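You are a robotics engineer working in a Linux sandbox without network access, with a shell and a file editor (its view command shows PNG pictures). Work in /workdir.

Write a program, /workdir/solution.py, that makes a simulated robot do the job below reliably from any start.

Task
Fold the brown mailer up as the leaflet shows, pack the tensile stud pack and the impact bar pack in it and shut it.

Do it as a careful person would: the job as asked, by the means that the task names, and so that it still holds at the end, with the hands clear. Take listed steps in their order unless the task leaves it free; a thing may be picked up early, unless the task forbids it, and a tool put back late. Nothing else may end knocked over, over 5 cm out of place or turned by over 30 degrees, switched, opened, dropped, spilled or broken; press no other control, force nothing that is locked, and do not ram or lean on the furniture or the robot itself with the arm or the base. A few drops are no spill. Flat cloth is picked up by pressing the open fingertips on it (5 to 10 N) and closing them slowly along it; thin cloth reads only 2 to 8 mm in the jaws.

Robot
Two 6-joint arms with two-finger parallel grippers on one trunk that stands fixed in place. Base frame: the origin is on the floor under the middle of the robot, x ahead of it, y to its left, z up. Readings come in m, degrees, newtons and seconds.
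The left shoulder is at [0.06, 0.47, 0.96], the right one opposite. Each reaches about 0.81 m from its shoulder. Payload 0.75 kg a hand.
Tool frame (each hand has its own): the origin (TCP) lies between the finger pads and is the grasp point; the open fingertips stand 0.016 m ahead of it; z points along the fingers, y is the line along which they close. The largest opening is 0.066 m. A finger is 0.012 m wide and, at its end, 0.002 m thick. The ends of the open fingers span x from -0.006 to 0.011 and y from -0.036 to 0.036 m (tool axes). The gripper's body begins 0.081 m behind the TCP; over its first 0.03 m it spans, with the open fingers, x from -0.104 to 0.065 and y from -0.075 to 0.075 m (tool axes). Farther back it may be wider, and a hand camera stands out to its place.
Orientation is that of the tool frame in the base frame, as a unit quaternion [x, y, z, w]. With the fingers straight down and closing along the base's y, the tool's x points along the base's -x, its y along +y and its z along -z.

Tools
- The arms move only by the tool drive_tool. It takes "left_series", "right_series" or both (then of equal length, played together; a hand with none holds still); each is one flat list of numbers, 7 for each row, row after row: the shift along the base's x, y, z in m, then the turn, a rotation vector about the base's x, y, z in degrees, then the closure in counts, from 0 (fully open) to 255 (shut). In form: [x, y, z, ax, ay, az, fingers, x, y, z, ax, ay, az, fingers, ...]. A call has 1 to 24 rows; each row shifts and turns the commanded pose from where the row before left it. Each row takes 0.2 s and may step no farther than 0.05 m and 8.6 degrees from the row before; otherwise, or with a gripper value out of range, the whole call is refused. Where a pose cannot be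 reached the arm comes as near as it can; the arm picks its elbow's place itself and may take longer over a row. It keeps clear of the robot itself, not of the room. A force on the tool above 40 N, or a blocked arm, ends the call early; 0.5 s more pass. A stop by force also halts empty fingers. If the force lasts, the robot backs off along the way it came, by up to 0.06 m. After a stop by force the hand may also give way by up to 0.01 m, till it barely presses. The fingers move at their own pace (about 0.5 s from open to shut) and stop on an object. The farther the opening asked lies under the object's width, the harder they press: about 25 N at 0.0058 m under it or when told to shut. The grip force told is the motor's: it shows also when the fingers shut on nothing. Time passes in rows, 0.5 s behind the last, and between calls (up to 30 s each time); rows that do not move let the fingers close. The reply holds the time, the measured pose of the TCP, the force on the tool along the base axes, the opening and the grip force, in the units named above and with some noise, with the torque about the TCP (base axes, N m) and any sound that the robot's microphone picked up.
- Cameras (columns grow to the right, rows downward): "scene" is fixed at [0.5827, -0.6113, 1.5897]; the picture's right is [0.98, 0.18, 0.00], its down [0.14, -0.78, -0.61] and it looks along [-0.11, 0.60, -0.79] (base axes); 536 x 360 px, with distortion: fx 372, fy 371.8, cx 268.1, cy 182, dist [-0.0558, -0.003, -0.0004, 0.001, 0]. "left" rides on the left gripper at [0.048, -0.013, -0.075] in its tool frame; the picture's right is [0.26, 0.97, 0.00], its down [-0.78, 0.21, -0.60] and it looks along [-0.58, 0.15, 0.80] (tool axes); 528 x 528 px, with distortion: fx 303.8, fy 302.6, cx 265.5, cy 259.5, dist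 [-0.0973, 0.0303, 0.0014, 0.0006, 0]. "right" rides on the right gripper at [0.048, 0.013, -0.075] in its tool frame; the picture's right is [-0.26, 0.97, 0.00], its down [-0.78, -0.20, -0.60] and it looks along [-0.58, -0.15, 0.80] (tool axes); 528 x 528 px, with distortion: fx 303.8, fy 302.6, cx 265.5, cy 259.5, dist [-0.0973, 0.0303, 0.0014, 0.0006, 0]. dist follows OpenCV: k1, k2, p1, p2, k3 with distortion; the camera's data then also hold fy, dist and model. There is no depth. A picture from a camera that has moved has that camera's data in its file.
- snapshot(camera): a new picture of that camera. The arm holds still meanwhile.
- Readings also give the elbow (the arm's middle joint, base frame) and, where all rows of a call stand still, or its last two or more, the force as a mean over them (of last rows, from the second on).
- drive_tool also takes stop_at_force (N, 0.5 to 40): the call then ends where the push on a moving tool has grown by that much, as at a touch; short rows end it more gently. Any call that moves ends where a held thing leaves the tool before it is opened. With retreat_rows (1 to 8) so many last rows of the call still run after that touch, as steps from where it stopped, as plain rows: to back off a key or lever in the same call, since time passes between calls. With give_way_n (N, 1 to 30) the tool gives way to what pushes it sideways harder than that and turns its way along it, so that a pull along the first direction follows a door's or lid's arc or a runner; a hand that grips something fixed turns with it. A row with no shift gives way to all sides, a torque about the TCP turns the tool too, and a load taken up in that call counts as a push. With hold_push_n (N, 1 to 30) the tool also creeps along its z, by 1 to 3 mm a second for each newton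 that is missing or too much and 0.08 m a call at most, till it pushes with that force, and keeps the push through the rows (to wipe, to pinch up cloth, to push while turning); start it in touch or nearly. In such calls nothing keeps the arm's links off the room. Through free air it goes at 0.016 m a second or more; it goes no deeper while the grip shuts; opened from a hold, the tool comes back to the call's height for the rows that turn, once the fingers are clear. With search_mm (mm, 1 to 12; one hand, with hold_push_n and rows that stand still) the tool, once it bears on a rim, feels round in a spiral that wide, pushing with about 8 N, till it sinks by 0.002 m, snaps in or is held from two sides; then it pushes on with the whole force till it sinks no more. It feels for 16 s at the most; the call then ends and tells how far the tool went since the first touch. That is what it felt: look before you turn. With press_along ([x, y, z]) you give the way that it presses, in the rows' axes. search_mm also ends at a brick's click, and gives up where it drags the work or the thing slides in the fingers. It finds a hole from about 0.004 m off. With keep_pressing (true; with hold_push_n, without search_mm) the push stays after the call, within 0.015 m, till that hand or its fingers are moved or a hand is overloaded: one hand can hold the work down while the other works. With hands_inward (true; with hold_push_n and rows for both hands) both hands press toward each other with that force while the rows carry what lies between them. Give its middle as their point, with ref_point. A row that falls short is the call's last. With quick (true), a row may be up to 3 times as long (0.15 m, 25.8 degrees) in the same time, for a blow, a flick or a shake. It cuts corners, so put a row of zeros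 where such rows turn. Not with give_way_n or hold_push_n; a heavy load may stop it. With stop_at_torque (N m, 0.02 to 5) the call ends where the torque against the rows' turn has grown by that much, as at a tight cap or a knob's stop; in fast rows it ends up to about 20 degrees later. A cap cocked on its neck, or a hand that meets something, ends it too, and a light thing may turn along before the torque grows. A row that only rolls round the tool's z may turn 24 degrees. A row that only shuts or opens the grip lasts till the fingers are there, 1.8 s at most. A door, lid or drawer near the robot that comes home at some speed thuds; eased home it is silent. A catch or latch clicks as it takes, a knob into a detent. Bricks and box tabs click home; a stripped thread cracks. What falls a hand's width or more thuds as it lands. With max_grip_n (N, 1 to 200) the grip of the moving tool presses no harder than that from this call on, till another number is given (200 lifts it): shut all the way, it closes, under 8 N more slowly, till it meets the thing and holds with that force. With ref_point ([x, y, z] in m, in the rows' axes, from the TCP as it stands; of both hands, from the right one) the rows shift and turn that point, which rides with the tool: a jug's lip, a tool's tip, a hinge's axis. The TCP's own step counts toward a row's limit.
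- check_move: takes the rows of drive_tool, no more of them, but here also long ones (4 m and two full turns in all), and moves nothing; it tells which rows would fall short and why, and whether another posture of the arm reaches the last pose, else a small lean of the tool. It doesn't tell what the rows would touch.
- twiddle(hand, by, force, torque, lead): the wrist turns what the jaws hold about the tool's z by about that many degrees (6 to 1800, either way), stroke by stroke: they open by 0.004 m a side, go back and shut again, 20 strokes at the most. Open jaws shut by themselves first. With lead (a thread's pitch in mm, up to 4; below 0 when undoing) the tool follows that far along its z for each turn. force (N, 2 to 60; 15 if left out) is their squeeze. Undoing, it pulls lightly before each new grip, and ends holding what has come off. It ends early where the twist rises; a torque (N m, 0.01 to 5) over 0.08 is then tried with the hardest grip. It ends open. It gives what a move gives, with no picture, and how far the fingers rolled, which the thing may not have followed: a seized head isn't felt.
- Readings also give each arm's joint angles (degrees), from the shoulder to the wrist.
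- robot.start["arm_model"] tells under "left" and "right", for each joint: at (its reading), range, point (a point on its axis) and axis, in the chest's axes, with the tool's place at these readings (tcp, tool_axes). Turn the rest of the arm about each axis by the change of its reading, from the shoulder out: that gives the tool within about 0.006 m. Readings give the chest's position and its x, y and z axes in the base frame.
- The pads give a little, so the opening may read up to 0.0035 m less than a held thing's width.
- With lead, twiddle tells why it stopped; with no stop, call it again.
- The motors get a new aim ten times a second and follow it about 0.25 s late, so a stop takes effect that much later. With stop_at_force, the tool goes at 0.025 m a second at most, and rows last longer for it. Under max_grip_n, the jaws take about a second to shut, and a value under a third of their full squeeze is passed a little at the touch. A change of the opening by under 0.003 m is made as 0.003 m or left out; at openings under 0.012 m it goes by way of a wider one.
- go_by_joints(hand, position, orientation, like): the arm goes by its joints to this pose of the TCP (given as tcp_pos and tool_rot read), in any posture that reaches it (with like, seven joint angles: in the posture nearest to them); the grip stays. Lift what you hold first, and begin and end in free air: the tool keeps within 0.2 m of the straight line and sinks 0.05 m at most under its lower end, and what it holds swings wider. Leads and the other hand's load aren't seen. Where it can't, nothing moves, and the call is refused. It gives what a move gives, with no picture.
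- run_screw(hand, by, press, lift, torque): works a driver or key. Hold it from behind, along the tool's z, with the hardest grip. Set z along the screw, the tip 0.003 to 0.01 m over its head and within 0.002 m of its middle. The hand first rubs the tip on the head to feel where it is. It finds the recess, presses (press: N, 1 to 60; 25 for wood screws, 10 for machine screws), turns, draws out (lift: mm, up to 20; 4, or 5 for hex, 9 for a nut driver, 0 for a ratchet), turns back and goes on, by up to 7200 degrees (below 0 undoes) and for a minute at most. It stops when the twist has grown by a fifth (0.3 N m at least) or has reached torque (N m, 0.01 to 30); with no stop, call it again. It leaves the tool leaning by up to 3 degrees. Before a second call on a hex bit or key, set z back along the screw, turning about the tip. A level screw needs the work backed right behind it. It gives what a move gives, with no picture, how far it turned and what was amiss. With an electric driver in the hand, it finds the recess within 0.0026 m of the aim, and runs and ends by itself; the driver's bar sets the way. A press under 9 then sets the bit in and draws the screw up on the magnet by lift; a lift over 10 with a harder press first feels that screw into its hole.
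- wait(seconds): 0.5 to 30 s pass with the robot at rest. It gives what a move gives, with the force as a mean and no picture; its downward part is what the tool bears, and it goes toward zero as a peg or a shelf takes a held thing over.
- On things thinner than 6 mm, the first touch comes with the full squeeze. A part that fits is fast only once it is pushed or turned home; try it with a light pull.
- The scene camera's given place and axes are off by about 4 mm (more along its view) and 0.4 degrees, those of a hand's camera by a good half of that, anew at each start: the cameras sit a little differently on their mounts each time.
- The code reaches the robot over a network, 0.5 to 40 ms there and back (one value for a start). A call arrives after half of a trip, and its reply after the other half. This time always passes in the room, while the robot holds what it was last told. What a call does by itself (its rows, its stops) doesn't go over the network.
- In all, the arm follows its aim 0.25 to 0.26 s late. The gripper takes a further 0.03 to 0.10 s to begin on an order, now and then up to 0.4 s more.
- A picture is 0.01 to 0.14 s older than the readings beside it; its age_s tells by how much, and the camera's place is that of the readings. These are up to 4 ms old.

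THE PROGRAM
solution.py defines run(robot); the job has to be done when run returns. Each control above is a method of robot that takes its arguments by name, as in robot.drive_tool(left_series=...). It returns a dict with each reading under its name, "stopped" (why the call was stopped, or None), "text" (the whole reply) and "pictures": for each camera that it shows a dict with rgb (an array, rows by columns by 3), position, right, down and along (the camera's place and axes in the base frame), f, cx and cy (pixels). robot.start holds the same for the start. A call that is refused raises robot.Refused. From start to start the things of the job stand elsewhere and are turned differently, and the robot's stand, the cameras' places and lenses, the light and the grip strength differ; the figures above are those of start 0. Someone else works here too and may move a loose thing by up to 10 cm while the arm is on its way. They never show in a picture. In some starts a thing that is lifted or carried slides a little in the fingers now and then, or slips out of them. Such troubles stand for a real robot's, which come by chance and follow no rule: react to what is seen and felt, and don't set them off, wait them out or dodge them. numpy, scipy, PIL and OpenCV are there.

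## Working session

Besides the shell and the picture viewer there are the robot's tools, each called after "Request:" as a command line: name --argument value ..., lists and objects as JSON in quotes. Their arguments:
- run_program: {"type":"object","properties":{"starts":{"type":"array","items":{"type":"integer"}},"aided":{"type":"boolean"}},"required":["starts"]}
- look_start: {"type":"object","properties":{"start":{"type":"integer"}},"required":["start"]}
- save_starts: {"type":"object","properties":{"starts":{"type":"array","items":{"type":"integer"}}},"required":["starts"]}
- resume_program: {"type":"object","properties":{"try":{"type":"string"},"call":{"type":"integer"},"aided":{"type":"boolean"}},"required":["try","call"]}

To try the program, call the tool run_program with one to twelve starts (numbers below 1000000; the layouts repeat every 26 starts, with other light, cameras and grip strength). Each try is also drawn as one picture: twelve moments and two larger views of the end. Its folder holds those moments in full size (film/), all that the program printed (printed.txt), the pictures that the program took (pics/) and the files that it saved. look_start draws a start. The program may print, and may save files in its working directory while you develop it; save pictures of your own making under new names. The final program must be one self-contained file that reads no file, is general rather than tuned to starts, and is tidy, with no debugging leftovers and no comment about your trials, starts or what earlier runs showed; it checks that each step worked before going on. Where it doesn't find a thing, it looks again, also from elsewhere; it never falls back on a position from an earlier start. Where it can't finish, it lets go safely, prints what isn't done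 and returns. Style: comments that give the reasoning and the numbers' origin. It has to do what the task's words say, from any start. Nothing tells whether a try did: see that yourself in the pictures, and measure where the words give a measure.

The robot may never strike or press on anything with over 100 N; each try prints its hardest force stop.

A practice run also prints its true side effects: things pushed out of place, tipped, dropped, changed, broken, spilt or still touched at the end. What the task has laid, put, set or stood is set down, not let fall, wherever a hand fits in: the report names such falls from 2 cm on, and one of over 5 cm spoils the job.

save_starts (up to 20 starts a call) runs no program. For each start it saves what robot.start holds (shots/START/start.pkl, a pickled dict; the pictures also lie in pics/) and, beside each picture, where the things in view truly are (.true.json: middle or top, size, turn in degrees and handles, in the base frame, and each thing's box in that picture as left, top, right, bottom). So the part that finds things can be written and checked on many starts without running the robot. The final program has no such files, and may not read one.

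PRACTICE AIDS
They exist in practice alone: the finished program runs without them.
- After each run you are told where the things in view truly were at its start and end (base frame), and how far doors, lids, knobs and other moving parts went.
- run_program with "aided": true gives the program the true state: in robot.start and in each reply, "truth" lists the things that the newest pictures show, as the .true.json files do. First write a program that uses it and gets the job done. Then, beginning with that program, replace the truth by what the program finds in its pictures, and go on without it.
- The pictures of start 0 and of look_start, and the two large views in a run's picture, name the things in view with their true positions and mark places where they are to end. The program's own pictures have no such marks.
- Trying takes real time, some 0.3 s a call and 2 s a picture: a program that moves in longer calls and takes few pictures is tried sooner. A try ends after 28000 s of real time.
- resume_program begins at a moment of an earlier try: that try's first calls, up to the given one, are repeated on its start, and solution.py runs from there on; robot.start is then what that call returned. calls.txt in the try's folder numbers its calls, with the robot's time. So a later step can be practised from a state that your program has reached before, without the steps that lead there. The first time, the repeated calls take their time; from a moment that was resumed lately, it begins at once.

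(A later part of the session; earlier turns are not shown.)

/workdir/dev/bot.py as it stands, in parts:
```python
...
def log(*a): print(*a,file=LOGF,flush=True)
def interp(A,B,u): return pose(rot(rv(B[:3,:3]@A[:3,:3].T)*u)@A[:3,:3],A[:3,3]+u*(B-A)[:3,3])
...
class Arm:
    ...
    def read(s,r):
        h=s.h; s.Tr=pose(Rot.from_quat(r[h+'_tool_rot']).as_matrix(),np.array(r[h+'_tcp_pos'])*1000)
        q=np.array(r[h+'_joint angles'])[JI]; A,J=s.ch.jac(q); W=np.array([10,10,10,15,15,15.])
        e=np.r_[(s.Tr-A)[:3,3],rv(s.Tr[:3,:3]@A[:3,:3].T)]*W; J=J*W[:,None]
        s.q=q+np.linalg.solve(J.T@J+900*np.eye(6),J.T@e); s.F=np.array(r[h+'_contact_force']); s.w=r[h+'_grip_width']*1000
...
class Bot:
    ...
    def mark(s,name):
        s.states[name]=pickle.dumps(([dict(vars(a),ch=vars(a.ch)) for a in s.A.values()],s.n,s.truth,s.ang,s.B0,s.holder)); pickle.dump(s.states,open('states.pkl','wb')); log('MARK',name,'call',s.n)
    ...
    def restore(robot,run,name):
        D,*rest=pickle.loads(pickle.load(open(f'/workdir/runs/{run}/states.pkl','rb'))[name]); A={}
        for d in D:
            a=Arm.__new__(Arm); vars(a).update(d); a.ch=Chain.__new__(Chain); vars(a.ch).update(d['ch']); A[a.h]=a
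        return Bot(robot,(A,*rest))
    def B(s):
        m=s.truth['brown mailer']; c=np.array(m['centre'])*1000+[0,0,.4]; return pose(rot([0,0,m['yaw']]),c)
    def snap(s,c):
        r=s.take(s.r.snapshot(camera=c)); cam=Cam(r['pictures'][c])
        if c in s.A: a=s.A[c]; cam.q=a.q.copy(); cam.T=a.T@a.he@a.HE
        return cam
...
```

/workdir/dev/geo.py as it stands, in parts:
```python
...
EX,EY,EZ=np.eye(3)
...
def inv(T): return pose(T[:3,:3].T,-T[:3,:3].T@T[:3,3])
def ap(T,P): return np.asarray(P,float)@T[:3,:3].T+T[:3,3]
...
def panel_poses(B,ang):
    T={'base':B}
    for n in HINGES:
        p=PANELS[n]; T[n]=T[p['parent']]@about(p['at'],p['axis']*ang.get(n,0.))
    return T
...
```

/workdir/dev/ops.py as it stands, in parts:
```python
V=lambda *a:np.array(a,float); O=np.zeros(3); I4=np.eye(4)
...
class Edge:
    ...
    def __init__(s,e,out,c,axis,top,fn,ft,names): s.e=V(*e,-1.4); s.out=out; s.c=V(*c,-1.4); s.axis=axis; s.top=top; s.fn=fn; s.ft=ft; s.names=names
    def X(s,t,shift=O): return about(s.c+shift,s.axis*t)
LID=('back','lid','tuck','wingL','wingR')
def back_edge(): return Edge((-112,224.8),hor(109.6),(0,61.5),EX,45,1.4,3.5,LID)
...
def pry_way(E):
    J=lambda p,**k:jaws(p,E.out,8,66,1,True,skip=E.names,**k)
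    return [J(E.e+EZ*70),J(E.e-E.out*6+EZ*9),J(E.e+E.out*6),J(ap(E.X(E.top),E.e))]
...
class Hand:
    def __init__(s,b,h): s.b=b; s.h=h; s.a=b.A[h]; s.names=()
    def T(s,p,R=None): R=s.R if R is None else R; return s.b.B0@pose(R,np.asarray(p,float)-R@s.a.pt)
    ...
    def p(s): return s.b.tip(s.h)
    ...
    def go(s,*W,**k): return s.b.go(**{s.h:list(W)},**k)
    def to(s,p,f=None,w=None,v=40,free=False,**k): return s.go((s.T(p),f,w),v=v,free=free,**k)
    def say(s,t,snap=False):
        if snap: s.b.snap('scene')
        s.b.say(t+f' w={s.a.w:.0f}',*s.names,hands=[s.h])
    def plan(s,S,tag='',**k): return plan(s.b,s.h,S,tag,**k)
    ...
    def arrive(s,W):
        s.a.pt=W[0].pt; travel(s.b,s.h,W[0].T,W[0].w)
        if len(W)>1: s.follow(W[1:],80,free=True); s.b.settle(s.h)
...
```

```bash
cd /workdir; cat dev/ops.py; cat dev/e30.py; cat dev/e32.py; cat b.sh last.sh crop.sh
```

```text
V=lambda *a:np.array(a,float); O=np.zeros(3); I4=np.eye(4)
def face(ang,name,u,v,off=THICK/2):
    """point on a panel's outer face, and the direction that folds it; u,v are the flat blank's coordinates"""
    T=panel_poses(I4,ang)[name]; return ap(T,[u,v,-off]),T[:3,2]
def low_corner(R,y):
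    C=np.array([(x,y,16.) for x in(0,9.5)]); z=C@R[2]; return C[z<z.min()+.3].mean(0)
SIDES=[(d,f) for d in range(-45,46,9) for f in(1,-1)]; SIDECOST=np.array([(d/30)**2 for d,f in SIDES])
def jaws(p,out,lean,w,face=.5,low=False,**k):
    """jaws along out; face>0: the outer finger's pad, face<0: the inner finger's back"""
    R=[tilted(out,lean,d,f) for d,f in SIDES]; y=[f*np.sign(face)*(w/2+abs(face)) for d,f in SIDES]
    return At(p,R,w,[low_corner(r,v) if low else (4.5,v,16) for r,v in zip(R,y)],cost=SIDECOST,**k)
def volume(b,h,W): return swept(b.A[h],[(w.T,w.w) for w in W])
def ear_way(b,name,top=152,r=43,h=26):
    sx=1 if name[-1]=='R' else -1; sy=1 if name[0]=='b' else -1; wall='back' if sy>0 else 'front'; f0=b.ang[name]
    def at(t,gap=0,**k):
        ang={name:t}; p,n=face({**b.ang,**ang},name,sx*(94.9+r),sy*(61.5+h))
        return At(p-n*gap,n=n,ang=ang,f=n*1.4*(gap==0),**k)
    g=14+.3*max(-f0,0); return [at(f0,g,back=60),at(f0,g,back=25),at(f0,g)]+[at(t,touch=(name,)) for t in np.r_[np.linspace(f0+12,top-6,8),top]]
def hold_way(b,spots,lean=45,**k):
    tilt=np.degrees(np.arccos(-ANY[:,2,2])); i=tilt<lean+1
    R=np.tile(ANY[i],(len(spots),1,1)); p=np.repeat([(x,y,1.4) for x,y,*_ in spots],i.sum(),0); c=np.concatenate([(tilt[i]/30)**2+sum(s[2:]) for s in spots])
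    return [At(p,R,n=-EZ,cost=c,back=z,**k) for z in(70,30,0)]
class Edge:
    """a free edge of the flat blank: its point e, outward direction, the hinge that it turns about, the lift's angle and forces"""
    def __init__(s,e,out,c,axis,top,fn,ft,names): s.e=V(*e,-1.4); s.out=out; s.c=V(*c,-1.4); s.axis=axis; s.top=top; s.fn=fn; s.ft=ft; s.names=names
    def X(s,t,shift=O): return about(s.c+shift,s.axis*t)
LID=('back','lid','tuck','wingL','wingR')
def back_edge(): return Edge((-112,224.8),hor(109.6),(0,61.5),EX,45,1.4,3.5,LID)
def front_edge(x): return Edge((x,-120.4),-EY,(0,-61.5),-EX,51,3.4,15,('front',))
def side_edge(k):
    sx=1 if k=='R' else -1; return Edge((sx*221.7,0),sx*EX,(sx*157.4,0),-sx*EY,51,2.2,11,('outer'+k,'top'+k,'inner'+k))
def pry_way(E):
    J=lambda p,**k:jaws(p,E.out,8,66,1,True,skip=E.names,**k)
    return [J(E.e+EZ*70),J(E.e-E.out*6+EZ*9),J(E.e+E.out*6),J(ap(E.X(E.top),E.e))]
OVER=((139,6),(144,9))
def press_force(t,f,out,down): return unit(arc(O,1-down,t+90,out)-down*EZ)*f
def front_way(b,x,t0):
    c=V(x,-61.5,0); out=-EY; e=arc(c,58.9,t0,out); p=V(x,e[1]-4,max(e[2]-14,2)); J=lambda p,l,w,t,**k:jaws(p,out,l,w,.5,True,ang={'front':t},skip=('front',),**k)
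    S=[J(p+EZ*70,14,62,t0),J(p,14,62,t0)]
    for t,l,w in((t0+5,15,62),(35,17,60),(50,20,56),(65,20,50),(80,20,44),(95,20,36),(110,20,28),(122,18,20),(133,15,14)):
        S.append(J(arc(c,58.9,t,out,off=1.4)-arc(O,np.interp(t,[95,130],[13,10]),max(90-l,t),out),l,w,t,f=arc(O,4.3,max(t,80)+90,out)))
    return S+[J(arc(c,49,t,out,off=1.4),14,14,t,f=press_force(t,f,out,.3)) for t,f in OVER]
def back_way(b,ang):
    E=back_edge(); x=-35; c=V(x,61.5,0); e=ap(panel_poses(I4,ang)['wingL'],E.e); t0=np.degrees(np.arctan2(e[2],e[1]-61.5))
    J=lambda p,l,t,o=E.out,**k:jaws(p,o,l,0,-2,True,ang={'back':t},touch=LID,**k); p=e-EZ*min(14,e[2]-2)
    S=[J(p+E.out*8+EZ*70,24,ang['back']),J(p+E.out*8,24,ang['back'])]
    for t in(t0+4,32,45,58,72,85):
        X=E.X(t); l=np.interp(t,[30,60,85],[24,26,35]); o=unit(E.out+(EY-E.out)*np.interp(t,[45,85],[0,1]))
        S.append(J(ap(X,E.e-E.out*2)-arc(O,14,max(110-l,t),EY),l,t,o,f=X[:3,:3]@(-E.out*np.interp(t,[25,50],[1.5,0])+EZ*1.4)))
    S+=[J(arc(c-EX*30,100,90,EY,off=1.4),45,90,EY)]+[J(arc(c,49,t,EY,off=1.4),l,t,EY,f=arc(O,4.5,t+90,EY)) for t,l in((92,45),(105,42),(120,35),(132,28))]
    return S+[J(arc(c,49,t,EY,off=1.4),22,t,EY,f=press_force(t,f+1,EY,.85)) for t,f in OVER]
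def side_way(b,k):
    sx=1 if k=='R' else -1; out=sx*EX; N=('outer'+k,'top'+k,'inner'+k); C=V(sx*98.3,0,0); o0,t0,i0=[b.ang[n] for n in N]; skip=N+('fear'+k,'bear'+k)
    def chain(o,t,i,d,off=0.): return arc(C+arc(O,59.1,o,out)+arc(O,6.7,o+t,out),d,o+t+i,out,off=off)
    def tip(o,t,i,l,m):
        d=o+t+i; f=110-l; return chain(o,t,i,57.6,1.4)-arc(O,m,f,out) if d<f else chain(o,t,i,57.6-m,1.4)
    J=lambda p,l,w,**k:jaws(p,out,l,w,-2,skip=skip,**k); p=tip(o0,t0,i0,27,15); p[2]=max(p[2],1)
    S=[J(p+out*8+EZ*70,27,0),J(p+out*8,27,0),J(p,27,0,f=-out*3)]
    for o,t,l,w,m,f in((12,t0+8,30,0,15,-out*3+EZ),(27,32,36,0,16,-out*2.5+EZ*.5),(45,38,40,0,18,None),(60,38,38,8,20,None),(75,38,32,26,20,None),(90,38,25,44,20,None)):
        S.append(J(tip(o,t,i0+8,l,m),l,w,f=arc(O,1.6,max(o+t+i0+8,110-l)+90,out) if f is None else f))
    for t,l,w,m in((50,20,56,19),(65,16,58,18),(80,12,56,18)): S.append(J(tip(92,t,10,l,m),l,w,f=arc(O,2.5,t+192,out)))
    for i,l in((25,8),(40,4),(55,0),(68,0),(78,0)):
        p=chain(91,86,i,40,1.4); S.append(J(p,l,(103-sx*p[0])/np.cos(np.radians(l))-2))
    return S
class Hand:
    def __init__(s,b,h): s.b=b; s.h=h; s.a=b.A[h]; s.names=()
    def T(s,p,R=None): R=s.R if R is None else R; return s.b.B0@pose(R,np.asarray(p,float)-R@s.a.pt)
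    @property
    def p(s): return s.b.tip(s.h)
    @property
    def R(s): return (inv(s.b.B0)@s.a.goal)[:3,:3]
    @property
    def aim(s): return ap(inv(s.b.B0)@s.a.goal,s.a.pt)
    @property
    def F(s): return s.b.B0[:3,:3].T@s.a.force
    @property
    def other(s): return Hand(s.b,OTHER[s.h])
    def go(s,*W,**k): return s.b.go(**{s.h:list(W)},**k)
    def to(s,p,f=None,w=None,v=40,free=False,**k): return s.go((s.T(p),f,w),v=v,free=free,**k)
    def say(s,t,snap=False):
        if snap: s.b.snap('scene')
        s.b.say(t+f' w={s.a.w:.0f}',*s.names,hands=[s.h])
    def plan(s,S,tag='',**k): return plan(s.b,s.h,S,tag,**k)
    def follow(s,W,v=50,w=30,free=False,loaded=True,**k):
        s.a.pt=W[-1].pt; return s.go(*[(x.T,x.f*loaded,x.w) for x in W],v=v,w=w,free=free,**k)
    def arrive(s,W):
        s.a.pt=W[0].pt; travel(s.b,s.h,W[0].T,W[0].w)
        if len(W)>1: s.follow(W[1:],80,free=True); s.b.settle(s.h)
    def trace(s,W,fmax=10,gain=.8,v=40,w=25,tag='',snap=(),x=O):
        """the load that the model lacks is learnt from the joints' deflection"""
        for i,k in enumerate(W):
            t=k.f+x; t=t*min(1,fmax/(np.linalg.norm(t)+1e-9)); s.a.pt=k.pt
            s.go((k.T,t,k.w),v=v,w=w,free=False); x=t-k.f+gain*(s.F-t)
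            if tag: s.say(f'{tag}{i}',i in snap)
        return x
    def leave(s,d=None):
        if s.b.holder and s.b.holder[0]==s.h: s.b.holder=None
        d=-70*s.R[:,2] if d is None else V(*d); s.go((s.T(s.aim),O,None),s.T(s.aim+unit(d)*15),s.T(s.aim+d),v=80)
    def home(s): travel(s.b,s.h,PARK[s.h])
    def hold(s,spots,avoid,f=16,extra=(),**k):
        W=s.plan(hold_way(s.b,spots,**k),'hold',avoid=avoid,extra=extra,same=True); s.arrive(W[:2]); p=W[-1].p
        s.to(p+EZ*6,free=True,v=60); s.b.settle(s.h); s.to(p,v=25); s.to(p,f=-EZ*f,hold=1); s.b.holder=(s.h,f); s.say('hold')
    def dwell(s,t=20): s.b.take(s.b.r.wait(seconds=t))
    def pry(s,W,E):
        """friction lift: open jaws, the outer finger's pad on the edge"""
        s.arrive(W[:2]); e=E.e.copy(); out=E.out
        s.to(e-out*6+EZ*2.8,f=(0,0,-2),v=20,hold=1); e[2]=s.p[2]-2.8; s.say('top')
        s.go((s.T(e-out*6+EZ*7),O,None),s.T(e+out*5+EZ*7),v=30,free=False); s.to(e+out*5,f=(0,0,-1),v=15,hold=1)
        s.to(e-out*1.5,f=-out*E.ft*.6-EZ*1.5,v=15,hold=1); e=s.p; s.to(e,f=-out*E.ft-EZ*1,hold=1); e=s.p; s.say('push'); X=lambda t:E.X(t,e-E.e)
        s.go(*[(s.T(ap(X(t),e)),X(t)[:3,:3]@(-out*E.ft*np.interp(t,[25,50],[1,.6])+EZ*E.fn*min(1,t/12)),None) for t in np.linspace(E.top/13,E.top,6)],v=45,free=False); s.say('pry')
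        s.go(*[(s.T(ap(X(t),e+out*d)),O,None) for d,t in((3,E.top-5),(12,E.top*.6))],v=40,free=False); s.leave((0,0,70)); s.say('pried',True)
    def back(s):
        b=s.b; s.names=('back','lid','bearL'); E=back_edge(); P=s.plan(pry_way(E),'pry',avoid=(),same=True); W=s.plan(back_way(b,dict(back=13,lid=4)),'back',avoid=())
        s.other.hold([(-20+dx,y,abs(dx)/30+(y+40)/20) for dx in(0,30,60,95) for y in(-40,-20)],volume(b,s.h,P+W[:-4]),20,extra=[card(b.B0,{'back':t},LID[1:]) for t in(95,108)],lean=54)
        s.pry(P,E); W=s.plan(back_way(b,b.ang),'back',avoid=())
        s.arrive(W[:2]); s.follow(W[2:5],v=50); s.say('lift'); s.follow(W[5:8],v=80); s.say('up'); s.follow(W[8:10],v=70); s.trace(W[10:-2],fmax=12,tag='fold'); s.follow(W[-2:-1],v=25,hold=1); s.say('139',True)
        s.other.leave(); s.other.home(); s.follow(W[-1:],v=25,hold=1); s.say('144'); s.dwell(); s.say('held',True)
        s.follow(W[-3:-7:-1],loaded=False); s.leave(s.R[:,2]*-50+[0,30,0]); s.say('end',True)
    def front(s,x=38):
        b=s.b; s.names=('front','fearR'); E=front_edge(x)
        P=s.plan(pry_way(E),'pry',avoid=(),same=True); W=s.plan(front_way(b,x,18),'front',avoid=())
        s.other.hold([(x+dx,y,abs(dx)/15) for dx in(0,-15,-30,-50) for y in(24,32)],volume(b,s.h,P+W),20,extra=[card(b.B0,{**b.ang,'front':t},('front',)) for t in(125,146)])
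        s.pry(P,E); b.mark('pried')
        W=s.plan(front_way(b,x,b.ang['front']),'front'); s.arrive(W[:2]); s.follow(W[2:8]); s.trace(W[8:-2],fmax=12,tag='sweep'); s.follow(W[-2:],v=25,hold=1); s.say('144'); s.dwell(); s.say('held',True)
        s.follow(W[-3:-9:-1],loaded=False); s.leave((0,-10,70)); s.say('end',True)
    def ear(s,name,W):
        s.names=(name,'back' if name[0]=='b' else 'front'); s.arrive(W[:3]); s.follow(W[3:-3],v=60); s.trace(W[-3:],fmax=4,tag=name); s.dwell(); s.say('held',True)
        s.follow(W[-2:-7:-1],v=70,loaded=False); s.leave(); s.say('end',True)
    def ears(s):
        b=s.b; k=s.h[0].upper(); sx=1 if k=='R' else -1; N=('bear'+k,'fear'+k); W=[]; a0=dict(b.ang)
        for n in N: W.append(s.plan(ear_way(b,n),n,avoid=())); b.ang[n]=90
        b.ang=a0; s.other.hold([(-sx*x,0,(x-30)/30) for x in(30,50,70)],volume(b,s.h,W[0]+W[1]),12)
        s.ear(N[0],W[0]); s.ear(N[1],s.plan(ear_way(b,N[1]),N[1]))
    def side(s):
        b=s.b; k=s.h[0].upper(); sx=1 if k=='R' else -1; out=sx*EX; s.names=N=('outer'+k,'top'+k,'inner'+k)
        if sum(b.ang[n] for n in N)<12:
            E=side_edge(k); s.pry(s.plan(pry_way(E),'pry',same=True),E); b.mark('pried'+k)
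        s.names=N+('fear'+k,'bear'+k,'front','back'); W=s.plan(side_way(b,k),'side')
        s.arrive(W[:2]); s.follow(W[2:5],v=30); s.say('lift'); s.trace(W[5:12],fmax=6,tag='up',snap=(3,6),v=30,w=20); b.mark('over'+k)
        s.trace(W[12:],fmax=8,tag='down',snap=(0,2,4),v=20,w=12); b.mark('down'+k)
        b.grip(s.h,255,4); s.say('pinch',True); b.mark('pinch'+k); b.grip(s.h,cnt(26)); s.say('open'); s.leave((0,0,90)); s.say('end',True)
def shift(b,target,n=9):
    B=b.B0; H={h:Hand(b,h) for h in HANDS}; k=int(max(np.linalg.norm(ap(target,(x,0,0))-ap(B,(x,0,0))) for x in(-128,128))/25)+1
    Bs=[interp(B,target,u) for u in np.linspace(0,1,k+1)]; W={}; avoid=()
    for h,sx in(('left',-1),('right',1)):
        spots=[(sx*x,y,abs(x-128)/30+abs(y)/40) for x in(30,70,128,185) for y in(-30,0,30)]; at=lambda X,i:hold_way(b,spots,B=X)[i]
        W[h]=plan(b,h,[at(B,0),at(B,2),at(Bs[k//2],2),at(target,2),at(target,0)],'shift',avoid=avoid,same=True); avoid=swept(b.A[h],[(w.T,0) for w in W[h][:2]])
    G={}; P={}
    for h,s in H.items():
        s.arrive(W[h][:1]); P[h]=p=W[h][1].p; s.to(p+EZ*6,free=True,v=70); b.settle(h); s.to(p,v=25); s.to(p,f=(0,0,-n),hold=1); G[h]=inv(B)@s.T((*p[:2],s.p[2]))
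    x={h:np.zeros(3) for h in H}
    for X0,X in zip(Bs,Bs[1:]):
        W={}
        for h,s in H.items():
            d=B[:3,:3].T@(ap(X,P[h])-ap(X0,P[h])); f=.35*n*d/max(np.linalg.norm(d),4)+x[h]-EZ*n
            W[h]=[(interp(X0,X,.15)@G[h],f,None),(X@G[h],f,None)]
        b.go(**W,v=40,free=False)
        for h,s in H.items(): x[h]=np.clip(x[h]+.5*(s.F-B[:3,:3].T@s.a.f)*[1,1,0],-2,2)
    b.say('shift')
    for h,s in H.items(): s.a.qd=s.a.q.copy()
    b.go(**{h:[(s.a.goal,(0,0,-n),None),(s.a.goal,(0,0,0),None),s.a.goal@pose(p=[0,0,-15]),s.a.goal@pose(p=[0,0,-70])] for h,s in H.items()},v=80)
    b.snap('scene'); b.B0=b.B(); D=inv(target)@b.B0; log('shifted',D[:2,3],rv(D[:3,:3])[2])
def surroundings(b,B,packs):
    R=rot([0,0,-45]); m=ap(B,[0,86,0]); b.mat=pose(R,m); c=np.mean(packs,0)
    b.things={'leaflet':(b.mat@pose(rot([-25,0,0]),[0,247,0])@pose(p=[0,50,148]),V(300,50,150)),'board':(pose(R,[*c[:2],752]),V(100,100,14))}
def run(robot):
    try: main(robot)
    except Stop: log('STOPPED')
def need(c):
    if not c: raise Stop()
def main(robot):
    b=Bot.restore(robot,'018_start4','cal'); b.B0=b.B(); L,R=Hand(b,'left'),Hand(b,'right')
    surroundings(b,b.B0,[np.array(b.truth[k]['centre'])*1000 for k in('tensile stud pack','impact bar pack')])
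    L.back(); b.mark('back'); L.home(); need(b.ang['back']>70)
    shift(b,place(365,50,-84)); b.mark('moved'); R.front(); b.mark('front'); L.leave(); R.home(); b.snap('scene'); b.B0=b.B()
    R.ears(); b.mark('earsR'); L.leave(); R.home(); b.snap('scene'); b.B0=b.B(); L.ears(); b.mark('ears'); log(b.ang)
def main(robot):
    b=Bot.restore(robot,'018_start4','cal'); b.B0=b.B(); s,R=Hand(b,'left'),Hand(b,'right'); b.things={}
    R.hold([(-20,-40)],(),20); b.mark('held')
    for name,E in(('wing',back_edge()),('tuck',Edge((-45,292.6),EY,(0,61.5),EX,30,1.0,4,LID))):
        W=s.plan(pry_way(E),'pry',same=True); s.arrive(W[:2]); b.snap('scene'); out=E.out; e0=E.e.copy(); s.to(e0-out*6+EZ*2.8,f=(0,0,-2),v=20,hold=1); zt=s.p[2]; e0[2]=zt-2.8
        s.go((s.T(e0-out*6+EZ*7),O,None),v=30,free=False)
        for ft,fz,v in((3.5,1,45),(3.5,4,45),(3.5,4,100),(6,4,45),(6,4,100),(2,4,70)):
            s.to(e0+out*5+EZ*7,f=O); s.to(e0+out*5,f=(0,0,-fz),v=15,hold=1); zd=s.p[2]
            s.to(e0-out*1.5,f=-out*ft-EZ*fz,v=15,hold=1); e=s.p; F=s.F; X=lambda t:E.X(t,e-E.e); top=12
            s.go(*[(s.T(ap(X(t),e)),X(t)[:3,:3]@(-out*ft+EZ*E.fn*min(1,t/18)),None) for t in(4,8,12)],v=v,free=False); o=[]
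            for k in range(4):
                P=ap(panel_poses(I4,b.ang)['wingL' if name=='wing' else 'tuck'],E.e); o.append(f'{P[2]-s.p[2]:.1f}'); b.grip('left',0,3)
            log(name,ft,fz,v,'top',zt.round(1),'down',zd.round(1),'push',(e-E.e).round(1),F.round(1),'edge-tip',o,[b.ang[n] for n in('back','lid','tuck','wingL')],s.F.round(1))
            s.to(s.p+out*12,f=O); 
        s.leave((0,0,70))
cat /workdir/dev/geo.py /workdir/dev/bot.py /workdir/dev/plan2.py /workdir/dev/ops.py /workdir/dev/$1.py > /workdir/solution.py
d=$(ls -d /workdir/runs/* | tail -1); echo $d; cut -c1-${1:-200} $d/log.txt | tail -${2:-80}
# sh crop.sh x0 y0 x1 y1 scale cols files...  -> view/m.png
python3 - "$@" <<'P'
import sys,cv2
sys.path.insert(0,'/workdir'); from mont import mont
x0,y0,x1,y1=map(int,sys.argv[1:5]); sc=float(sys.argv[5]); ims=[]
for f in sys.argv[7:]:
    i=cv2.resize(cv2.imread(f)[y0:y1,x0:x1],None,fx=sc,fy=sc,interpolation=cv2.INTER_CUBIC); cv2.putText(i,f.split('/')[-1],(3,14),0,0.45,(0,255,255),1); ims.append(i)
cv2.imwrite('/workdir/view/m.png',mont(ims,int(sys.argv[6])))
P
```

```bash
cd /workdir; sh last.sh 220 30; cat dev/off.py; cat /tmp/t.py; ls runs | tail -5
```

```text
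/workdir/runs/049_start4
plan hold right 0 {}
31 hold w=0 r tip [-20.5 -38.9   2. ] err [-0.5  1.1  0.6] P [  0.1  -0.3 -20.5] box [ 0.  0. -0.] -53.0 0
MARK held call 31
plan pry left 0 {}
wing 3.5 1 45 top 2.8 down 0.5 push [0.8 0.7 1.7] [-0.2 -4.5  0.9] edge-tip ['-2.3', '-2.3', '-2.3', '-2.6'] [7.6, 6.3, 0.0, 2.4] [ 0.7 -3.8  0.6]
wing 3.5 4 45 top 2.8 down -0.1 push [-0.9  0.4  1.7] [ 1.7 -3.9 -3.3] edge-tip ['-1.2', '-1.4', '-1.4', '-1.4'] [7.9, 6.3, 0.2, 4.2] [ 2.5 -2.7 -1.2]
wing 3.5 4 100 top 2.8 down 0.1 push [0.1 0.8 1.6] [ 1.  -4.1 -2.9] edge-tip ['-1.5', '-1.4', '-1.4', '-1.4'] [7.7, 6.2, 0.3, 3.6] [-0.  -4.   1.9]
wing 6 4 45 top 2.8 down -0.2 push [-0.4 -0.2  1.6] [ 2.4 -6.1 -3.3] edge-tip ['-1.0', '-1.1', '-1.1', '-1.1'] [7.3, 6.7, 0.4, 5.0] [ 2.8 -5.5 -0.9]
wing 6 4 100 top 2.8 down 0.0 push [0.1 0.5 1.5] [ 1.2 -6.9 -1.9] edge-tip ['-1.5', '-1.5', '-1.3', '-1.4'] [7.4, 6.9, 0.4, 4.6] [ 2.2 -5.7 -0. ]
wing 2 4 70 top 2.8 down -0.1 push [-1.6  0.1  1.5] [ 1.2 -2.4 -3.4] edge-tip ['-2.3', '-2.8', '-2.8', '-2.7'] [7.9, 5.9, 0.6, 1.3] [ 0.6 -1.9  0.6]
plan pry left 0 {}
tuck 3.5 1 45 top 3.0 down 0.7 push [0.5 0.2 2.6] [-0.2 -4.  -2.3] edge-tip ['-2.6', '-2.6', '-2.4', '-2.3'] [6.7, 7.0, 1.5, 1.2] [ 1.7 -2.7 -2.9]
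tuck 3.5 4 45 top 3.0 down 0.4 push [-0.2 -0.1  2.2] [-0.3 -4.1 -5. ] edge-tip ['-1.4', '-1.7', '-1.5', '-1.3'] [6.9, 7.1, 1.5, 1.1] [ 1.9 -2.6 -3. ]
tuck 3.5 4 100 top 3.0 down 0.6 push [-0.3  0.3  2.1] [ 0.1 -4.  -5.7] edge-tip ['-1.5', '-1.2', '-1.4', '-1.3'] [6.9, 7.0, 1.4, 1.1] [ 1.6 -2.7 -2.2]
tuck 6 4 45 top 3.0 down 0.5 push [-0.2 -0.1  2.2] [ 0.2 -6.5 -7. ] edge-tip ['-1.8', '-1.6', '-1.4', '-1.5'] [6.3, 7.7, 1.7, 1.0] [ 1.1 -5.6 -4.1]
tuck 6 4 100 top 3.0 down 0.5 push [0.4 0.2 2.1] [-0.7 -6.9 -5.8] edge-tip ['-1.4', '-1.2', '-1.5', '-1.4'] [6.4, 7.5, 1.6, 1.0] [-0.4 -6.4 -3.1]
tuck 2 4 70 top 3.0 down 0.6 push [-0.4  3.4  2.3] [-0.1 -3.2 -5.9] edge-tip ['-48.6', '-48.7', '-48.9', '-49.1'] [0.0, -0.0, 1.1, 0.9] [-1.3 -0.8  1.6]
# offline helper: b = Bot on a saved start without a robot
import sys,pickle,json,os,time,numpy as np
os.makedirs('/tmp/dry',exist_ok=True); os.chdir('/tmp/dry')
for f in('geo','bot','plan2','ops'): exec(open(f'/workdir/dev/{f}.py').read())
def log(*a): print(*a)
class Fake: pass
def bot(n=4):
    r=Fake(); r.start=pickle.load(open(f'/workdir/shots/{n}/start.pkl','rb')); b=Bot(r); b.ang={n:0. for n in HINGES}
    for h,a in b.A.items(): a.qd=Reach(a.ch)(PARK[h][None])[0][0]
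    return b
def show(W):
    for w in W:
        z=-w.R[:,2]; print('   ',w.p.round(),'lean',round(np.degrees(np.arccos(z[2]))),'az',round(np.degrees(np.arctan2(z[1],z[0]))),'camx',w.R[:,0].round(1),'q',w.q.round(),w.low)
def truth(n):
    T={t['name']:t for t in json.load(open(f'/workdir/shots/{n}/pics/000_scene.true.json'))['things']}; m=T['brown mailer']
    return place(m['centre'][0]*1000,m['centre'][1]*1000,m['yaw']),[np.array(T[k]['centre'])*1000 for k in('tensile stud pack','impact bar pack')],T
def cost(b,h,S,**k): plan(b,h,S,'',avoid=(),strict=False,**k); return round(b.last)
exec(open('/workdir/dev/off.py').read())
b=bot()
for n in range(26):
    b.B0,P,_=truth(n); surroundings(b,b.B0,P); W=plan(b,'left',back_way(b,BACK_EDGES[0]),'',avoid=(),strict=False); c=(round(b.last),b.low); x=-30
    H=plan(b,'right',hold_way(b,[(x+dx,y,abs(dx)/30+(y+105)/40) for dx in(0,30,60,95) for y in(-105,-80,-45,-15)]),'',avoid=volume(b,'left',W[:-4]),extra=[card(b.B0,{'back':t},('lid','tuck','wingL','wingR')) for t in(100,115)],same=True,strict=False)
    print(n,c,round(b.last),b.low,H[-1].p.round())
b.things={}
for yaw in(-90,-85,-80):
  for x,y in((365,90),(380,90),(365,50),(380,50),(365,130)):
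    b.B0=place(x,y,yaw); b.ang={n:0 for n in HINGES}; b.ang.update(back=88,lid=-20,bearL=-35,bearR=-35); c=V(38,-61.5,0)
    o=[cost(b,'right',pry_way(b,c,-EY,58.9,51,('front',)),same=True),cost(b,'right',front_way(b,38,20))]; b.ang.update(front=88,fearL=-35,fearR=-35)
    for n in('bearR','fearR','bearL','fearL'): o.append(cost(b,'right' if n[-1]=='R' else 'left',ear_way(b,n))); b.ang[n]=90
    for h,k,sx in(('right','R',1),('left','L',-1)):
        b.ang['top'+k]=18; o+=[cost(b,h,pry_way(b,sx*EX*157.4,sx*EX,64.3,51,('inner'+k,'top'+k)),same=True),cost(b,h,side_way(b,k))]; b.ang.update({n+k:90 for n in('outer','top','inner')})
    print(x,y,yaw,o)
045_start4
046_start4
047_start4
048_start4
049_start4
```

View /workdir/start0/pics/000_scene.png

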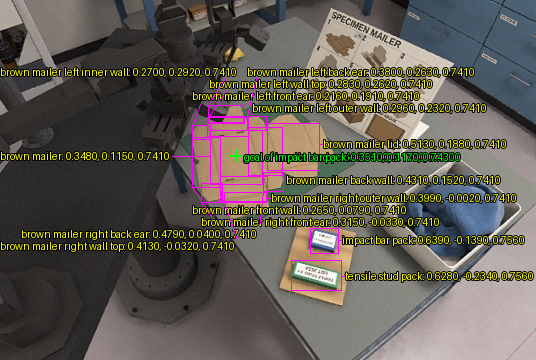

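```bash
cd /workdir; python3 - <<'P'
s=open('dev/ops.py').read()
s=s.replace("def __init__(s,e,out,c,axis,top,fn,ft,names): s.e=V(*e,-1.4);","def __init__(s,e,out,c,axis,top,fn,ft,names,fade=((25,50),(1,.6))): s.fade=fade; s.e=V(*e,-1.4);")
s=s.replace("EX,45,1.4,3.5,LID)","EX,45,1.4,5,LID,((8,40),(1,.4)))")
s=s.replace("s.to(e+out*5,f=(0,0,-1),v=15,hold=1)","s.to(e+out*5,f=(0,0,-4),v=15,hold=1)")
s=s.replace("s.to(e-out*1.5,f=-out*E.ft*.6-EZ*1.5,v=15,hold=1); e=s.p; s.to(e,f=-out*E.ft-EZ*1,hold=1)","s.to(e-out*2.5,f=-out*min(E.ft,7)-EZ*4,v=15,hold=1); e=s.p; s.to(e,f=-out*E.ft-EZ*3,hold=1)")
s=s.replace("np.interp(t,[25,50],[1,.6])+EZ*E.fn","np.interp(t,*E.fade)+EZ*E.fn")
open('dev/ops.py','w').write(s)
P
sh b.sh e30
```

```text
(no output)
```

Request:
resume_program --try "018_start4" --call 23 --aided true

```text
start 4: the program ran to its end; ended at 144 s after 43 calls; force stops 0; side effects: none; picture: runs/050_start4/film.png
truly, at the start (base frame, m): brown mailer middle [0.371, 0.027, 0.741], turned -53.0 degrees; tensile stud pack middle [0.647, -0.148, 0.756], turned -17.0 degrees; brown mailer inside top [0.375, 0.029, 0.743], turned -53.0 degrees; impact bar pack middle [0.62, -0.24, 0.756], turned -17.0 degrees; brown mailer left outer wall middle [0.294, 0.129, 0.741], turned to 0.0 degrees (shut 90.0, open 0.0); brown mailer left wall top middle [0.274, 0.155, 0.741], turned to 0.0 degrees (shut 90.0, open 0.0); brown mailer left front ear middle [0.226, 0.07, 0.741], turned to -0.0 degrees (shut 90.0, open 0.0); brown mailer left inner wall middle [0.255, 0.181, 0.741], turned to 0.0 degrees (shut 90.0, open 0.0); brown mailer left back ear middle [0.369, 0.179, 0.741], turned to 0.0 degrees (shut 90.0, open 0.0); brown mailer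 front wall middle [0.299, -0.028, 0.741], turned to 0.0 degrees (shut 90.0, open 0.0); brown mailer back wall middle [0.444, 0.082, 0.741], turned to -0.0 degrees (shut 90.0, open 0.0); brown mailer left lid wing middle [0.451, 0.223, 0.741], turned to 0.0 degrees (shut 90.0, open 0.0); brown mailer lid middle [0.515, 0.136, 0.741], turned to -0.0 degrees (shut 90.0, open 0.0); brown mailer right outer wall middle [0.449, -0.075, 0.741], turned to 0.0 degrees (shut 90.0, open 0.0); brown mailer right front ear middle [0.374, -0.125, 0.741], turned to -0.0 degrees (shut 90.0, open 0.0); brown mailer right back ear middle [0.517, -0.016, 0.741], turned to 0.0 degrees (shut 90.0, open 0.0)
truly, at the end (base frame, m): brown mailer middle [0.371, 0.027, 0.742], turned -53.0 degrees; tensile stud pack middle [0.647, -0.148, 0.756], turned -17.0 degrees; brown mailer inside top [0.374, 0.03, 0.743], turned -53.0 degrees; impact bar pack middle [0.62, -0.24, 0.756], turned -17.0 degrees; brown mailer left back ear middle [0.369, 0.179, 0.742], turned to 0.0 degrees (shut 90.0, open 0.0); brown mailer left lid wing middle [0.45, 0.224, 0.742], turned to 1.3 degrees (shut 90.0, open 0.0); brown mailer left inner wall middle [0.254, 0.181, 0.742], turned to -0.0 degrees (shut 90.0, open 0.0); brown mailer left wall top middle [0.274, 0.155, 0.742], turned to -0.0 degrees (shut 90.0, open 0.0); brown mailer left outer wall middle [0.294, 0.129, 0.742], turned to 0.3 degrees (shut 90.0, open 0.0); brown mailer right front ear middle [0.374, -0.125, 0.742], turned to 0.0 degrees (shut 90.0, open 0.0); brown mailer right inner wall middle [0.488, -0.127, 0.742], turned to -0.0 degrees (shut 90.0, open 0.0); brown mailer right wall top middle [0.469, -0.101, 0.742], turned to -0.0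 degrees (shut 90.0, open 0.0); brown mailer lid middle [0.515, 0.136, 0.742], turned to 0.1 degrees (shut 90.0, open 0.0); brown mailer back wall middle [0.444, 0.082, 0.742], turned to -0.0 degrees (shut 90.0, open 0.0); brown mailer left front ear middle [0.226, 0.07, 0.742], turned to 0.0 degrees (shut 90.0, open 0.0); brown mailer right outer wall middle [0.449, -0.075, 0.742], turned to 0.0 degrees (shut 90.0, open 0.0)
truly, parts that move: brown mailer left outer wall turns from 90 (shut) to 0 (open) degrees: 0 at the start, 0 to 0.3 on the way, 0.3 at the end; brown mailer left wall top turns from 90 (shut) to 0 (open) degrees: 0 at the start, 0 to 0 on the way, -0 at the end; brown mailer left front ear turns from 90 (shut) to 0 (open) degrees: -0 at the start, -0 to -0 on the way, 0 at the end; brown mailer left inner wall turns from 90 (shut) to 0 (open) degrees: 0 at the start, 0 to 0 on the way, -0 at the end; brown mailer left back ear turns from 90 (shut) to 0 (open) degrees: 0 at the start, 0 to 0 on the way, 0 at the end; brown mailer front wall turns from 90 (shut) to 0 (open) degrees: 0 at the start, 0 to 0.6 on the way, 0.6 at the end; brown mailer back wall turns from 90 (shut) to 0 (open) degrees: -0 at the start, -0 to -0 on the way, -0 at the end; brown mailer left lid wing turns from 90 (shut) to 0 (open) degrees: 0 at the start, 0 to 1.3 on the way, 1.3 at the end
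```

```bash
cd /workdir; sh last.sh 200 90
```

```text
/workdir/runs/050_start4
plan pry left 0 {}
plan back left 17 {'body': 8}
plan hold right 1 {}
31 hold w=0 r tip [-20.9 -39.1   3.9] err [-0.9  0.9  1. ] P [ -0.6   1.8 -21.7] box [ 1.  1. -0.] -53.0 0
35 top w=66 l tip [-110.4  219.3    2.5] err [-0.5  0.2  1.1] P [ 0.2 -0.  -2.8] box [ 1.  1. -0.] -53.0 0 back=-0.0 lid=-0.0 bearL=0.0
39 push w=66 l tip [-113.6  225.1    0.4] err [-0.5  0.   0.1] P [ 1.6 -4.9 -2.4] box [ 0.  0. -0.] -53.0 0 back=0.0 lid=-0.0 bearL=0.0
40 pry w=66 l tip [-111.7  168.7  115.4] err [ 1.9 -8.6 -0.5] P [-0.8 -0.6  0.8] box [ 0.  0. -0.] -53.0 0 back=-0.0 lid=0.2 bearL=0.0
43 pried w=66 l tip [-118.3  217.8  150.3] err [-0.7  0.4  0.7] P [ 0.5  0.1 -1. ] box [ 0.  0. -0.] -53.0 0 back=-0.0 lid=0.2 bearL=0.0
plan back left 26 {'things': 5, 'body': 9}
48 lift w=0 l tip [-110.5  170.5   99.1] err [ 0.8 -3.9  0.3] P [0.7 0.2 0.3] box [ 0.  0. -0.] -53.0 0 back=-0.0 lid=0.1 bearL=0.0
49 up w=0 l tip [-111.5   69.3  145.8] err [-0.1 -5.1  0.3] P [-1.6  0.   1.7] box [ 0.  0. -0.] -53.0 0 back=-0.0 lid=0.1 bearL=0.0
51 fold0 w=0 l tip [-34.8  32.7  47.1] err [  0.2 -17.5  -0.6] P [0.5 0.5 0.8] box [ 0.  0. -0.] -53.0 0 back=-0.0 lid=0.1 bearL=0.0
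52 fold1 w=0 l tip [-34.7  37.1  42.1] err [ 0.3 -1.1 -1. ] P [ 0.3  0.4 -0.1] box [ 0.  0. -0.] -53.0 0 back=-0.0 lid=0.1 bearL=0.0
53 fold2 w=0 l tip [-35.5  31.6  35.6] err [-0.5  1.8 -1.7] P [-1.5  0.5  1.2] box [ 0.  0. -0.] -53.0 0 back=-0.0 lid=0.1 bearL=0.0
55 139 w=0 l tip [-40.2  24.4  22.6] err [ -5.2  -1.  -10.6] P [-1.3  0.3  3.6] box [ 0.  0. -0.] -53.0 0 back=-0.0 lid=0.1 bearL=0.0
60 144 w=0 l tip [-41.6  20.7  17.7] err [ -6.6  -1.9 -12.3] P [-1.5  0.4  1.4] box [0. 0. 1.] -53.0 0 back=-0.0 lid=0.1 bearL=0.0
62 held w=0 l tip [-43.6  19.6  15.1] err [ -8.6  -3.1 -14.8] P [-0.7  0.8  2.4] box [0. 0. 1.] -53.0 0 back=-0.0 lid=0.1 bearL=0.0
65 end w=0 l tip [-36.  127.7  83.6] err [-1.   1.1 -0.7] P [-0.5 -0.5  0.3] box [0. 0. 1.] -53.0 0 back=-0.0 lid=0.1 bearL=0.0
MARK back call 65
STOPPED
```

```bash
cd /workdir; cat > dev/e33.py <<'P'
def main(robot):
    b=Bot.restore(robot,'049_start4','held'); b.B0=b.B(); s,R=Hand(b,'left'),Hand(b,'right'); b.things={}; s.names=('back','lid','wingL'); E=back_edge()
    W=s.plan(pry_way(E),'pry',same=True); s.arrive(W[:2]); b.snap('scene'); out=E.out; e=E.e.copy(); log(W[2].R,W[2].pt)
    s.to(e-out*6+EZ*2.8,f=(0,0,-2),v=20,hold=1); e[2]=s.p[2]-2.8; s.say('top')
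    s.go((s.T(e-out*6+EZ*7),O,None),s.T(e+out*5+EZ*7),v=30,free=False); s.to(e+out*5,f=(0,0,-4),v=15,hold=1); s.say('down')
    s.to(e-out*2.5,f=-out*min(E.ft,7)-EZ*4,v=15,hold=1); e=s.p; s.say('push'); s.to(e,f=-out*E.ft-EZ*3,hold=1); e=s.p; s.say('push'); X=lambda t:E.X(t,e-E.e); b.mark('push')
    for t in (3.5,8,12,16,20,24,28,32,36,40,45):
        s.go((s.T(ap(X(t),e)),X(t)[:3,:3]@(-out*E.ft*np.interp(t,*E.fade)+EZ*E.fn*min(1,t/12)),None),v=45,free=False); s.say(f't{t}')
        P=ap(inv(panel_poses(I4,b.ang)['wingL']),s.p)-E.e; log('    tip-edge',P.round(1))
        if t in(3.5,20): b.snap('left')
P
sh b.sh e33
```

```text
(no output)
```

Request:
resume_program --try "049_start4" --call 31 --aided true

```text
start 4: the program ran to its end; ended at 76 s after 22 calls; force stops 0; side effects: sp mailer is still touched; picture: runs/051_start4/film.png
truly, at the start (base frame, m): brown mailer middle [0.371, 0.027, 0.741], turned -53.0 degrees; tensile stud pack middle [0.647, -0.148, 0.756], turned -17.0 degrees; brown mailer inside top [0.375, 0.029, 0.743], turned -53.0 degrees; impact bar pack middle [0.62, -0.24, 0.756], turned -17.0 degrees; brown mailer left outer wall middle [0.294, 0.129, 0.741], turned to 0.0 degrees (shut 90.0, open 0.0); brown mailer left wall top middle [0.274, 0.155, 0.741], turned to 0.0 degrees (shut 90.0, open 0.0); brown mailer left front ear middle [0.226, 0.07, 0.741], turned to -0.0 degrees (shut 90.0, open 0.0); brown mailer left inner wall middle [0.255, 0.181, 0.741], turned to 0.0 degrees (shut 90.0, open 0.0); brown mailer left back ear middle [0.369, 0.179, 0.741], turned to 0.0 degrees (shut 90.0, open 0.0); brown mailer front wall middle [0.299, -0.028, 0.741], turned to 0.0 degrees (shut 90.0,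 open 0.0); brown mailer back wall middle [0.444, 0.082, 0.741], turned to -0.0 degrees (shut 90.0, open 0.0); brown mailer left lid wing middle [0.451, 0.223, 0.741], turned to 0.0 degrees (shut 90.0, open 0.0); brown mailer lid middle [0.515, 0.136, 0.741], turned to -0.0 degrees (shut 90.0, open 0.0); brown mailer right outer wall middle [0.449, -0.075, 0.741], turned to 0.0 degrees (shut 90.0, open 0.0); brown mailer right front ear middle [0.374, -0.125, 0.741], turned to -0.0 degrees (shut 90.0, open 0.0); brown mailer right back ear middle [0.517, -0.016, 0.741], turned to 0.0 degrees (shut 90.0, open 0.0)
truly, at the end (base frame, m): brown mailer middle [0.371, 0.027, 0.741], turned -53.0 degrees; tensile stud pack middle [0.647, -0.148, 0.756], turned -17.0 degrees; brown mailer inside top [0.375, 0.03, 0.743], turned -53.0 degrees; impact bar pack middle [0.62, -0.24, 0.756], turned -17.0 degrees; brown mailer front wall middle [0.299, -0.028, 0.742], turned to 0.8 degrees (shut 90.0, open 0.0); brown mailer left front ear middle [0.226, 0.071, 0.742], turned to 0.0 degrees (shut 90.0, open 0.0); brown mailer left outer wall middle [0.294, 0.129, 0.742], turned to 0.1 degrees (shut 90.0, open 0.0); brown mailer back wall middle [0.444, 0.082, 0.742], turned to 0.1 degrees (shut 90.0, open 0.0); brown mailer left lid wing middle [0.451, 0.224, 0.742], turned to 0.8 degrees (shut 90.0, open 0.0); brown mailer left back ear middle [0.369, 0.179, 0.742], turned to -0.0 degrees (shut 90.0, open 0.0); brown mailer right front ear middle [0.374, -0.124, 0.742], turned to 0.0 degrees (shut 90.0, open 0.0); brown mailer right outer wall middle [0.449, -0.075, 0.742], turned to 0.1 degrees (shut 90.0, open 0.0); brown mailer lid middle [0.515, 0.136, 0.742], turned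 to -0.1 degrees (shut 90.0, open 0.0); brown mailer right wall top middle [0.469, -0.101, 0.742], turned to -0.0 degrees (shut 90.0, open 0.0); brown mailer left inner wall middle [0.255, 0.181, 0.742], turned to -0.0 degrees (shut 90.0, open 0.0); brown mailer right back ear middle [0.517, -0.016, 0.742], turned to -0.0 degrees (shut 90.0, open 0.0)
truly, parts that move: brown mailer left outer wall turns from 90 (shut) to 0 (open) degrees: 0 at the start, 0 to 0.1 on the way, 0.1 at the end; brown mailer left wall top turns from 90 (shut) to 0 (open) degrees: 0 at the start, 0 to 0 on the way, -0 at the end; brown mailer left front ear turns from 90 (shut) to 0 (open) degrees: -0 at the start, -0 to -0 on the way, 0 at the end; brown mailer left inner wall turns from 90 (shut) to 0 (open) degrees: 0 at the start, 0 to 0 on the way, -0 at the end; brown mailer left back ear turns from 90 (shut) to 0 (open) degrees: 0 at the start, 0 to 0 on the way, -0 at the end; brown mailer front wall turns from 90 (shut) to 0 (open) degrees: 0 at the start, 0 to 0.8 on the way, 0.8 at the end; brown mailer back wall turns from 90 (shut) to 0 (open) degrees: -0 at the start, -0 to 14.7 on the way, 0.1 at the end; brown mailer left lid wing turns from 90 (shut) to 0 (open) degrees: 0 at the start, 0 to 3.8 on the way, 0.8 at the end
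```

```bash
cd /workdir; sh last.sh 200 90
```

```text
/workdir/runs/051_start4
plan pry left 0 {}
[[-0.94 -0.33  0.05]
 [-0.34  0.93 -0.13]
 [ 0.   -0.14 -0.99]] [ 4.75 34.   16.  ]
36 top w=66 l tip [-110.3  218.5    2.6] err [-0.3 -0.7  1.2] P [ 0.6  0.4 -3.1] box [ 0.  0. -0.] -53.0 0 back=-0.0 lid=-0.0 wingL=-0.0
38 down w=66 l tip [-112.7  230.8    0. ] err [1.  1.3 0.2] P [-0.3 -0.4 -4.4] box [ 0.  0. -0.] -53.0 0 back=0.0 lid=-0.0 wingL=-0.0
39 push w=66 l tip [-111.2  225.1    0.2] err [-0.1  2.7  0.4] P [ 0.4 -6.2 -1.8] box [ 0.  0. -0.] -53.0 0 back=0.0 lid=-0.0 wingL=-0.0
40 push w=66 l tip [-111.5  225.4    0.2] err [-0.3  0.3 -0. ] P [ 2.5 -4.6 -3.6] box [ 0.  0. -0.] -53.0 0 back=0.0 lid=-0.0 wingL=0.3
MARK push call 40
41 t3.5 w=66 l tip [-111.6  225.    10.1] err [-0.1 -0.1 -0. ] P [ 1.5 -5.1  0.8] box [ 0.  0. -0.] -53.0 0 back=2.3 lid=1.5 wingL=1.4
    tip-edge [0.4 0.5 1.6]
43 t8 w=66 l tip [-111.4  223.5   24.2] err [ 0.1 -0.3  1.3] P [ 1.5 -5.   0.5] box [ 0.  0. -0.] -53.0 0 back=5.2 lid=4.2 wingL=3.2
    tip-edge [0.5 0.7 1.8]
44 t12 w=66 l tip [-111.4  221.3   35.4] err [ 0.1 -0.5  1.2] P [ 1.1 -4.9  0.9] box [ 0.  0. -0.] -53.0 0 back=7.7 lid=6.4 wingL=3.8
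    tip-edge [0.5 0.7 1.8]
45 t16 w=66 l tip [-111.5  218.6   45.4] err [-0.  -0.5  0.2] P [ 0.8 -4.6  1.3] box [ 0.  0. -0.] -53.0 0 back=9.9 lid=8.4 wingL=3.8
    tip-edge [0.4 0.7 2.2]
46 t20 w=66 l tip [-111.4  215.2   55.1] err [ 0.1 -0.3 -0.9] P [ 0.1 -4.7  2.3] box [ 0.  0. -0.] -53.0 0 back=12.3 lid=10.2 wingL=3.8
    tip-edge [0.5 0.7 2.3]
48 t24 w=66 l tip [-111.4  211.3   65.3] err [ 0.1 -0.  -1.3] P [ 0.7 -4.   2. ] box [ 0.  0. -0.] -53.0 0 back=14.7 lid=12.1 wingL=3.8
    tip-edge [0.4 1.1 2.9]
49 t28 w=66 l tip [-106.7  193.4   76.3] err [  4.8 -12.9  -0.6] P [-0.9 -0.2  1.2] box [ 0.  0. -0.] -53.0 0 back=0.1 lid=-0.1 wingL=0.8
    tip-edge [  4.2 -31.4  77.3]
50 t32 w=66 l tip [-107.6  189.    86. ] err [  3.9 -11.6  -0.7] P [-1.  -0.4  1.4] box [ 0.  0. -0.] -53.0 0 back=0.1 lid=-0.1 wingL=0.8
    tip-edge [  3.2 -35.8  87. ]
51 t36 w=66 l tip [-108.2  184.1   95.5] err [  3.3 -10.1  -0.7] P [-1.2 -0.6  1.4] box [ 0.  0. -0.] -53.0 0 back=0.1 lid=-0.1 wingL=0.8
    tip-edge [  2.4 -40.7  96.5]
52 t40 w=66 l tip [-108.7  178.5  104.5] err [ 2.8 -8.7 -0.6] P [-0.3 -0.3  0.4] box [ 0.  0. -0.] -53.0 0 back=0.1 lid=-0.1 wingL=0.8
    tip-edge [  1.9 -46.3 105.5]
53 t45 w=66 l tip [-109.   168.3  114.7] err [ 2.5 -9.3 -1. ] P [0.1 0.1 0.3] box [ 0.  0. -0.] -53.0 0 back=0.1 lid=-0.1 wingL=0.8
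    tip-edge [  1.4 -56.5 115.6]
```

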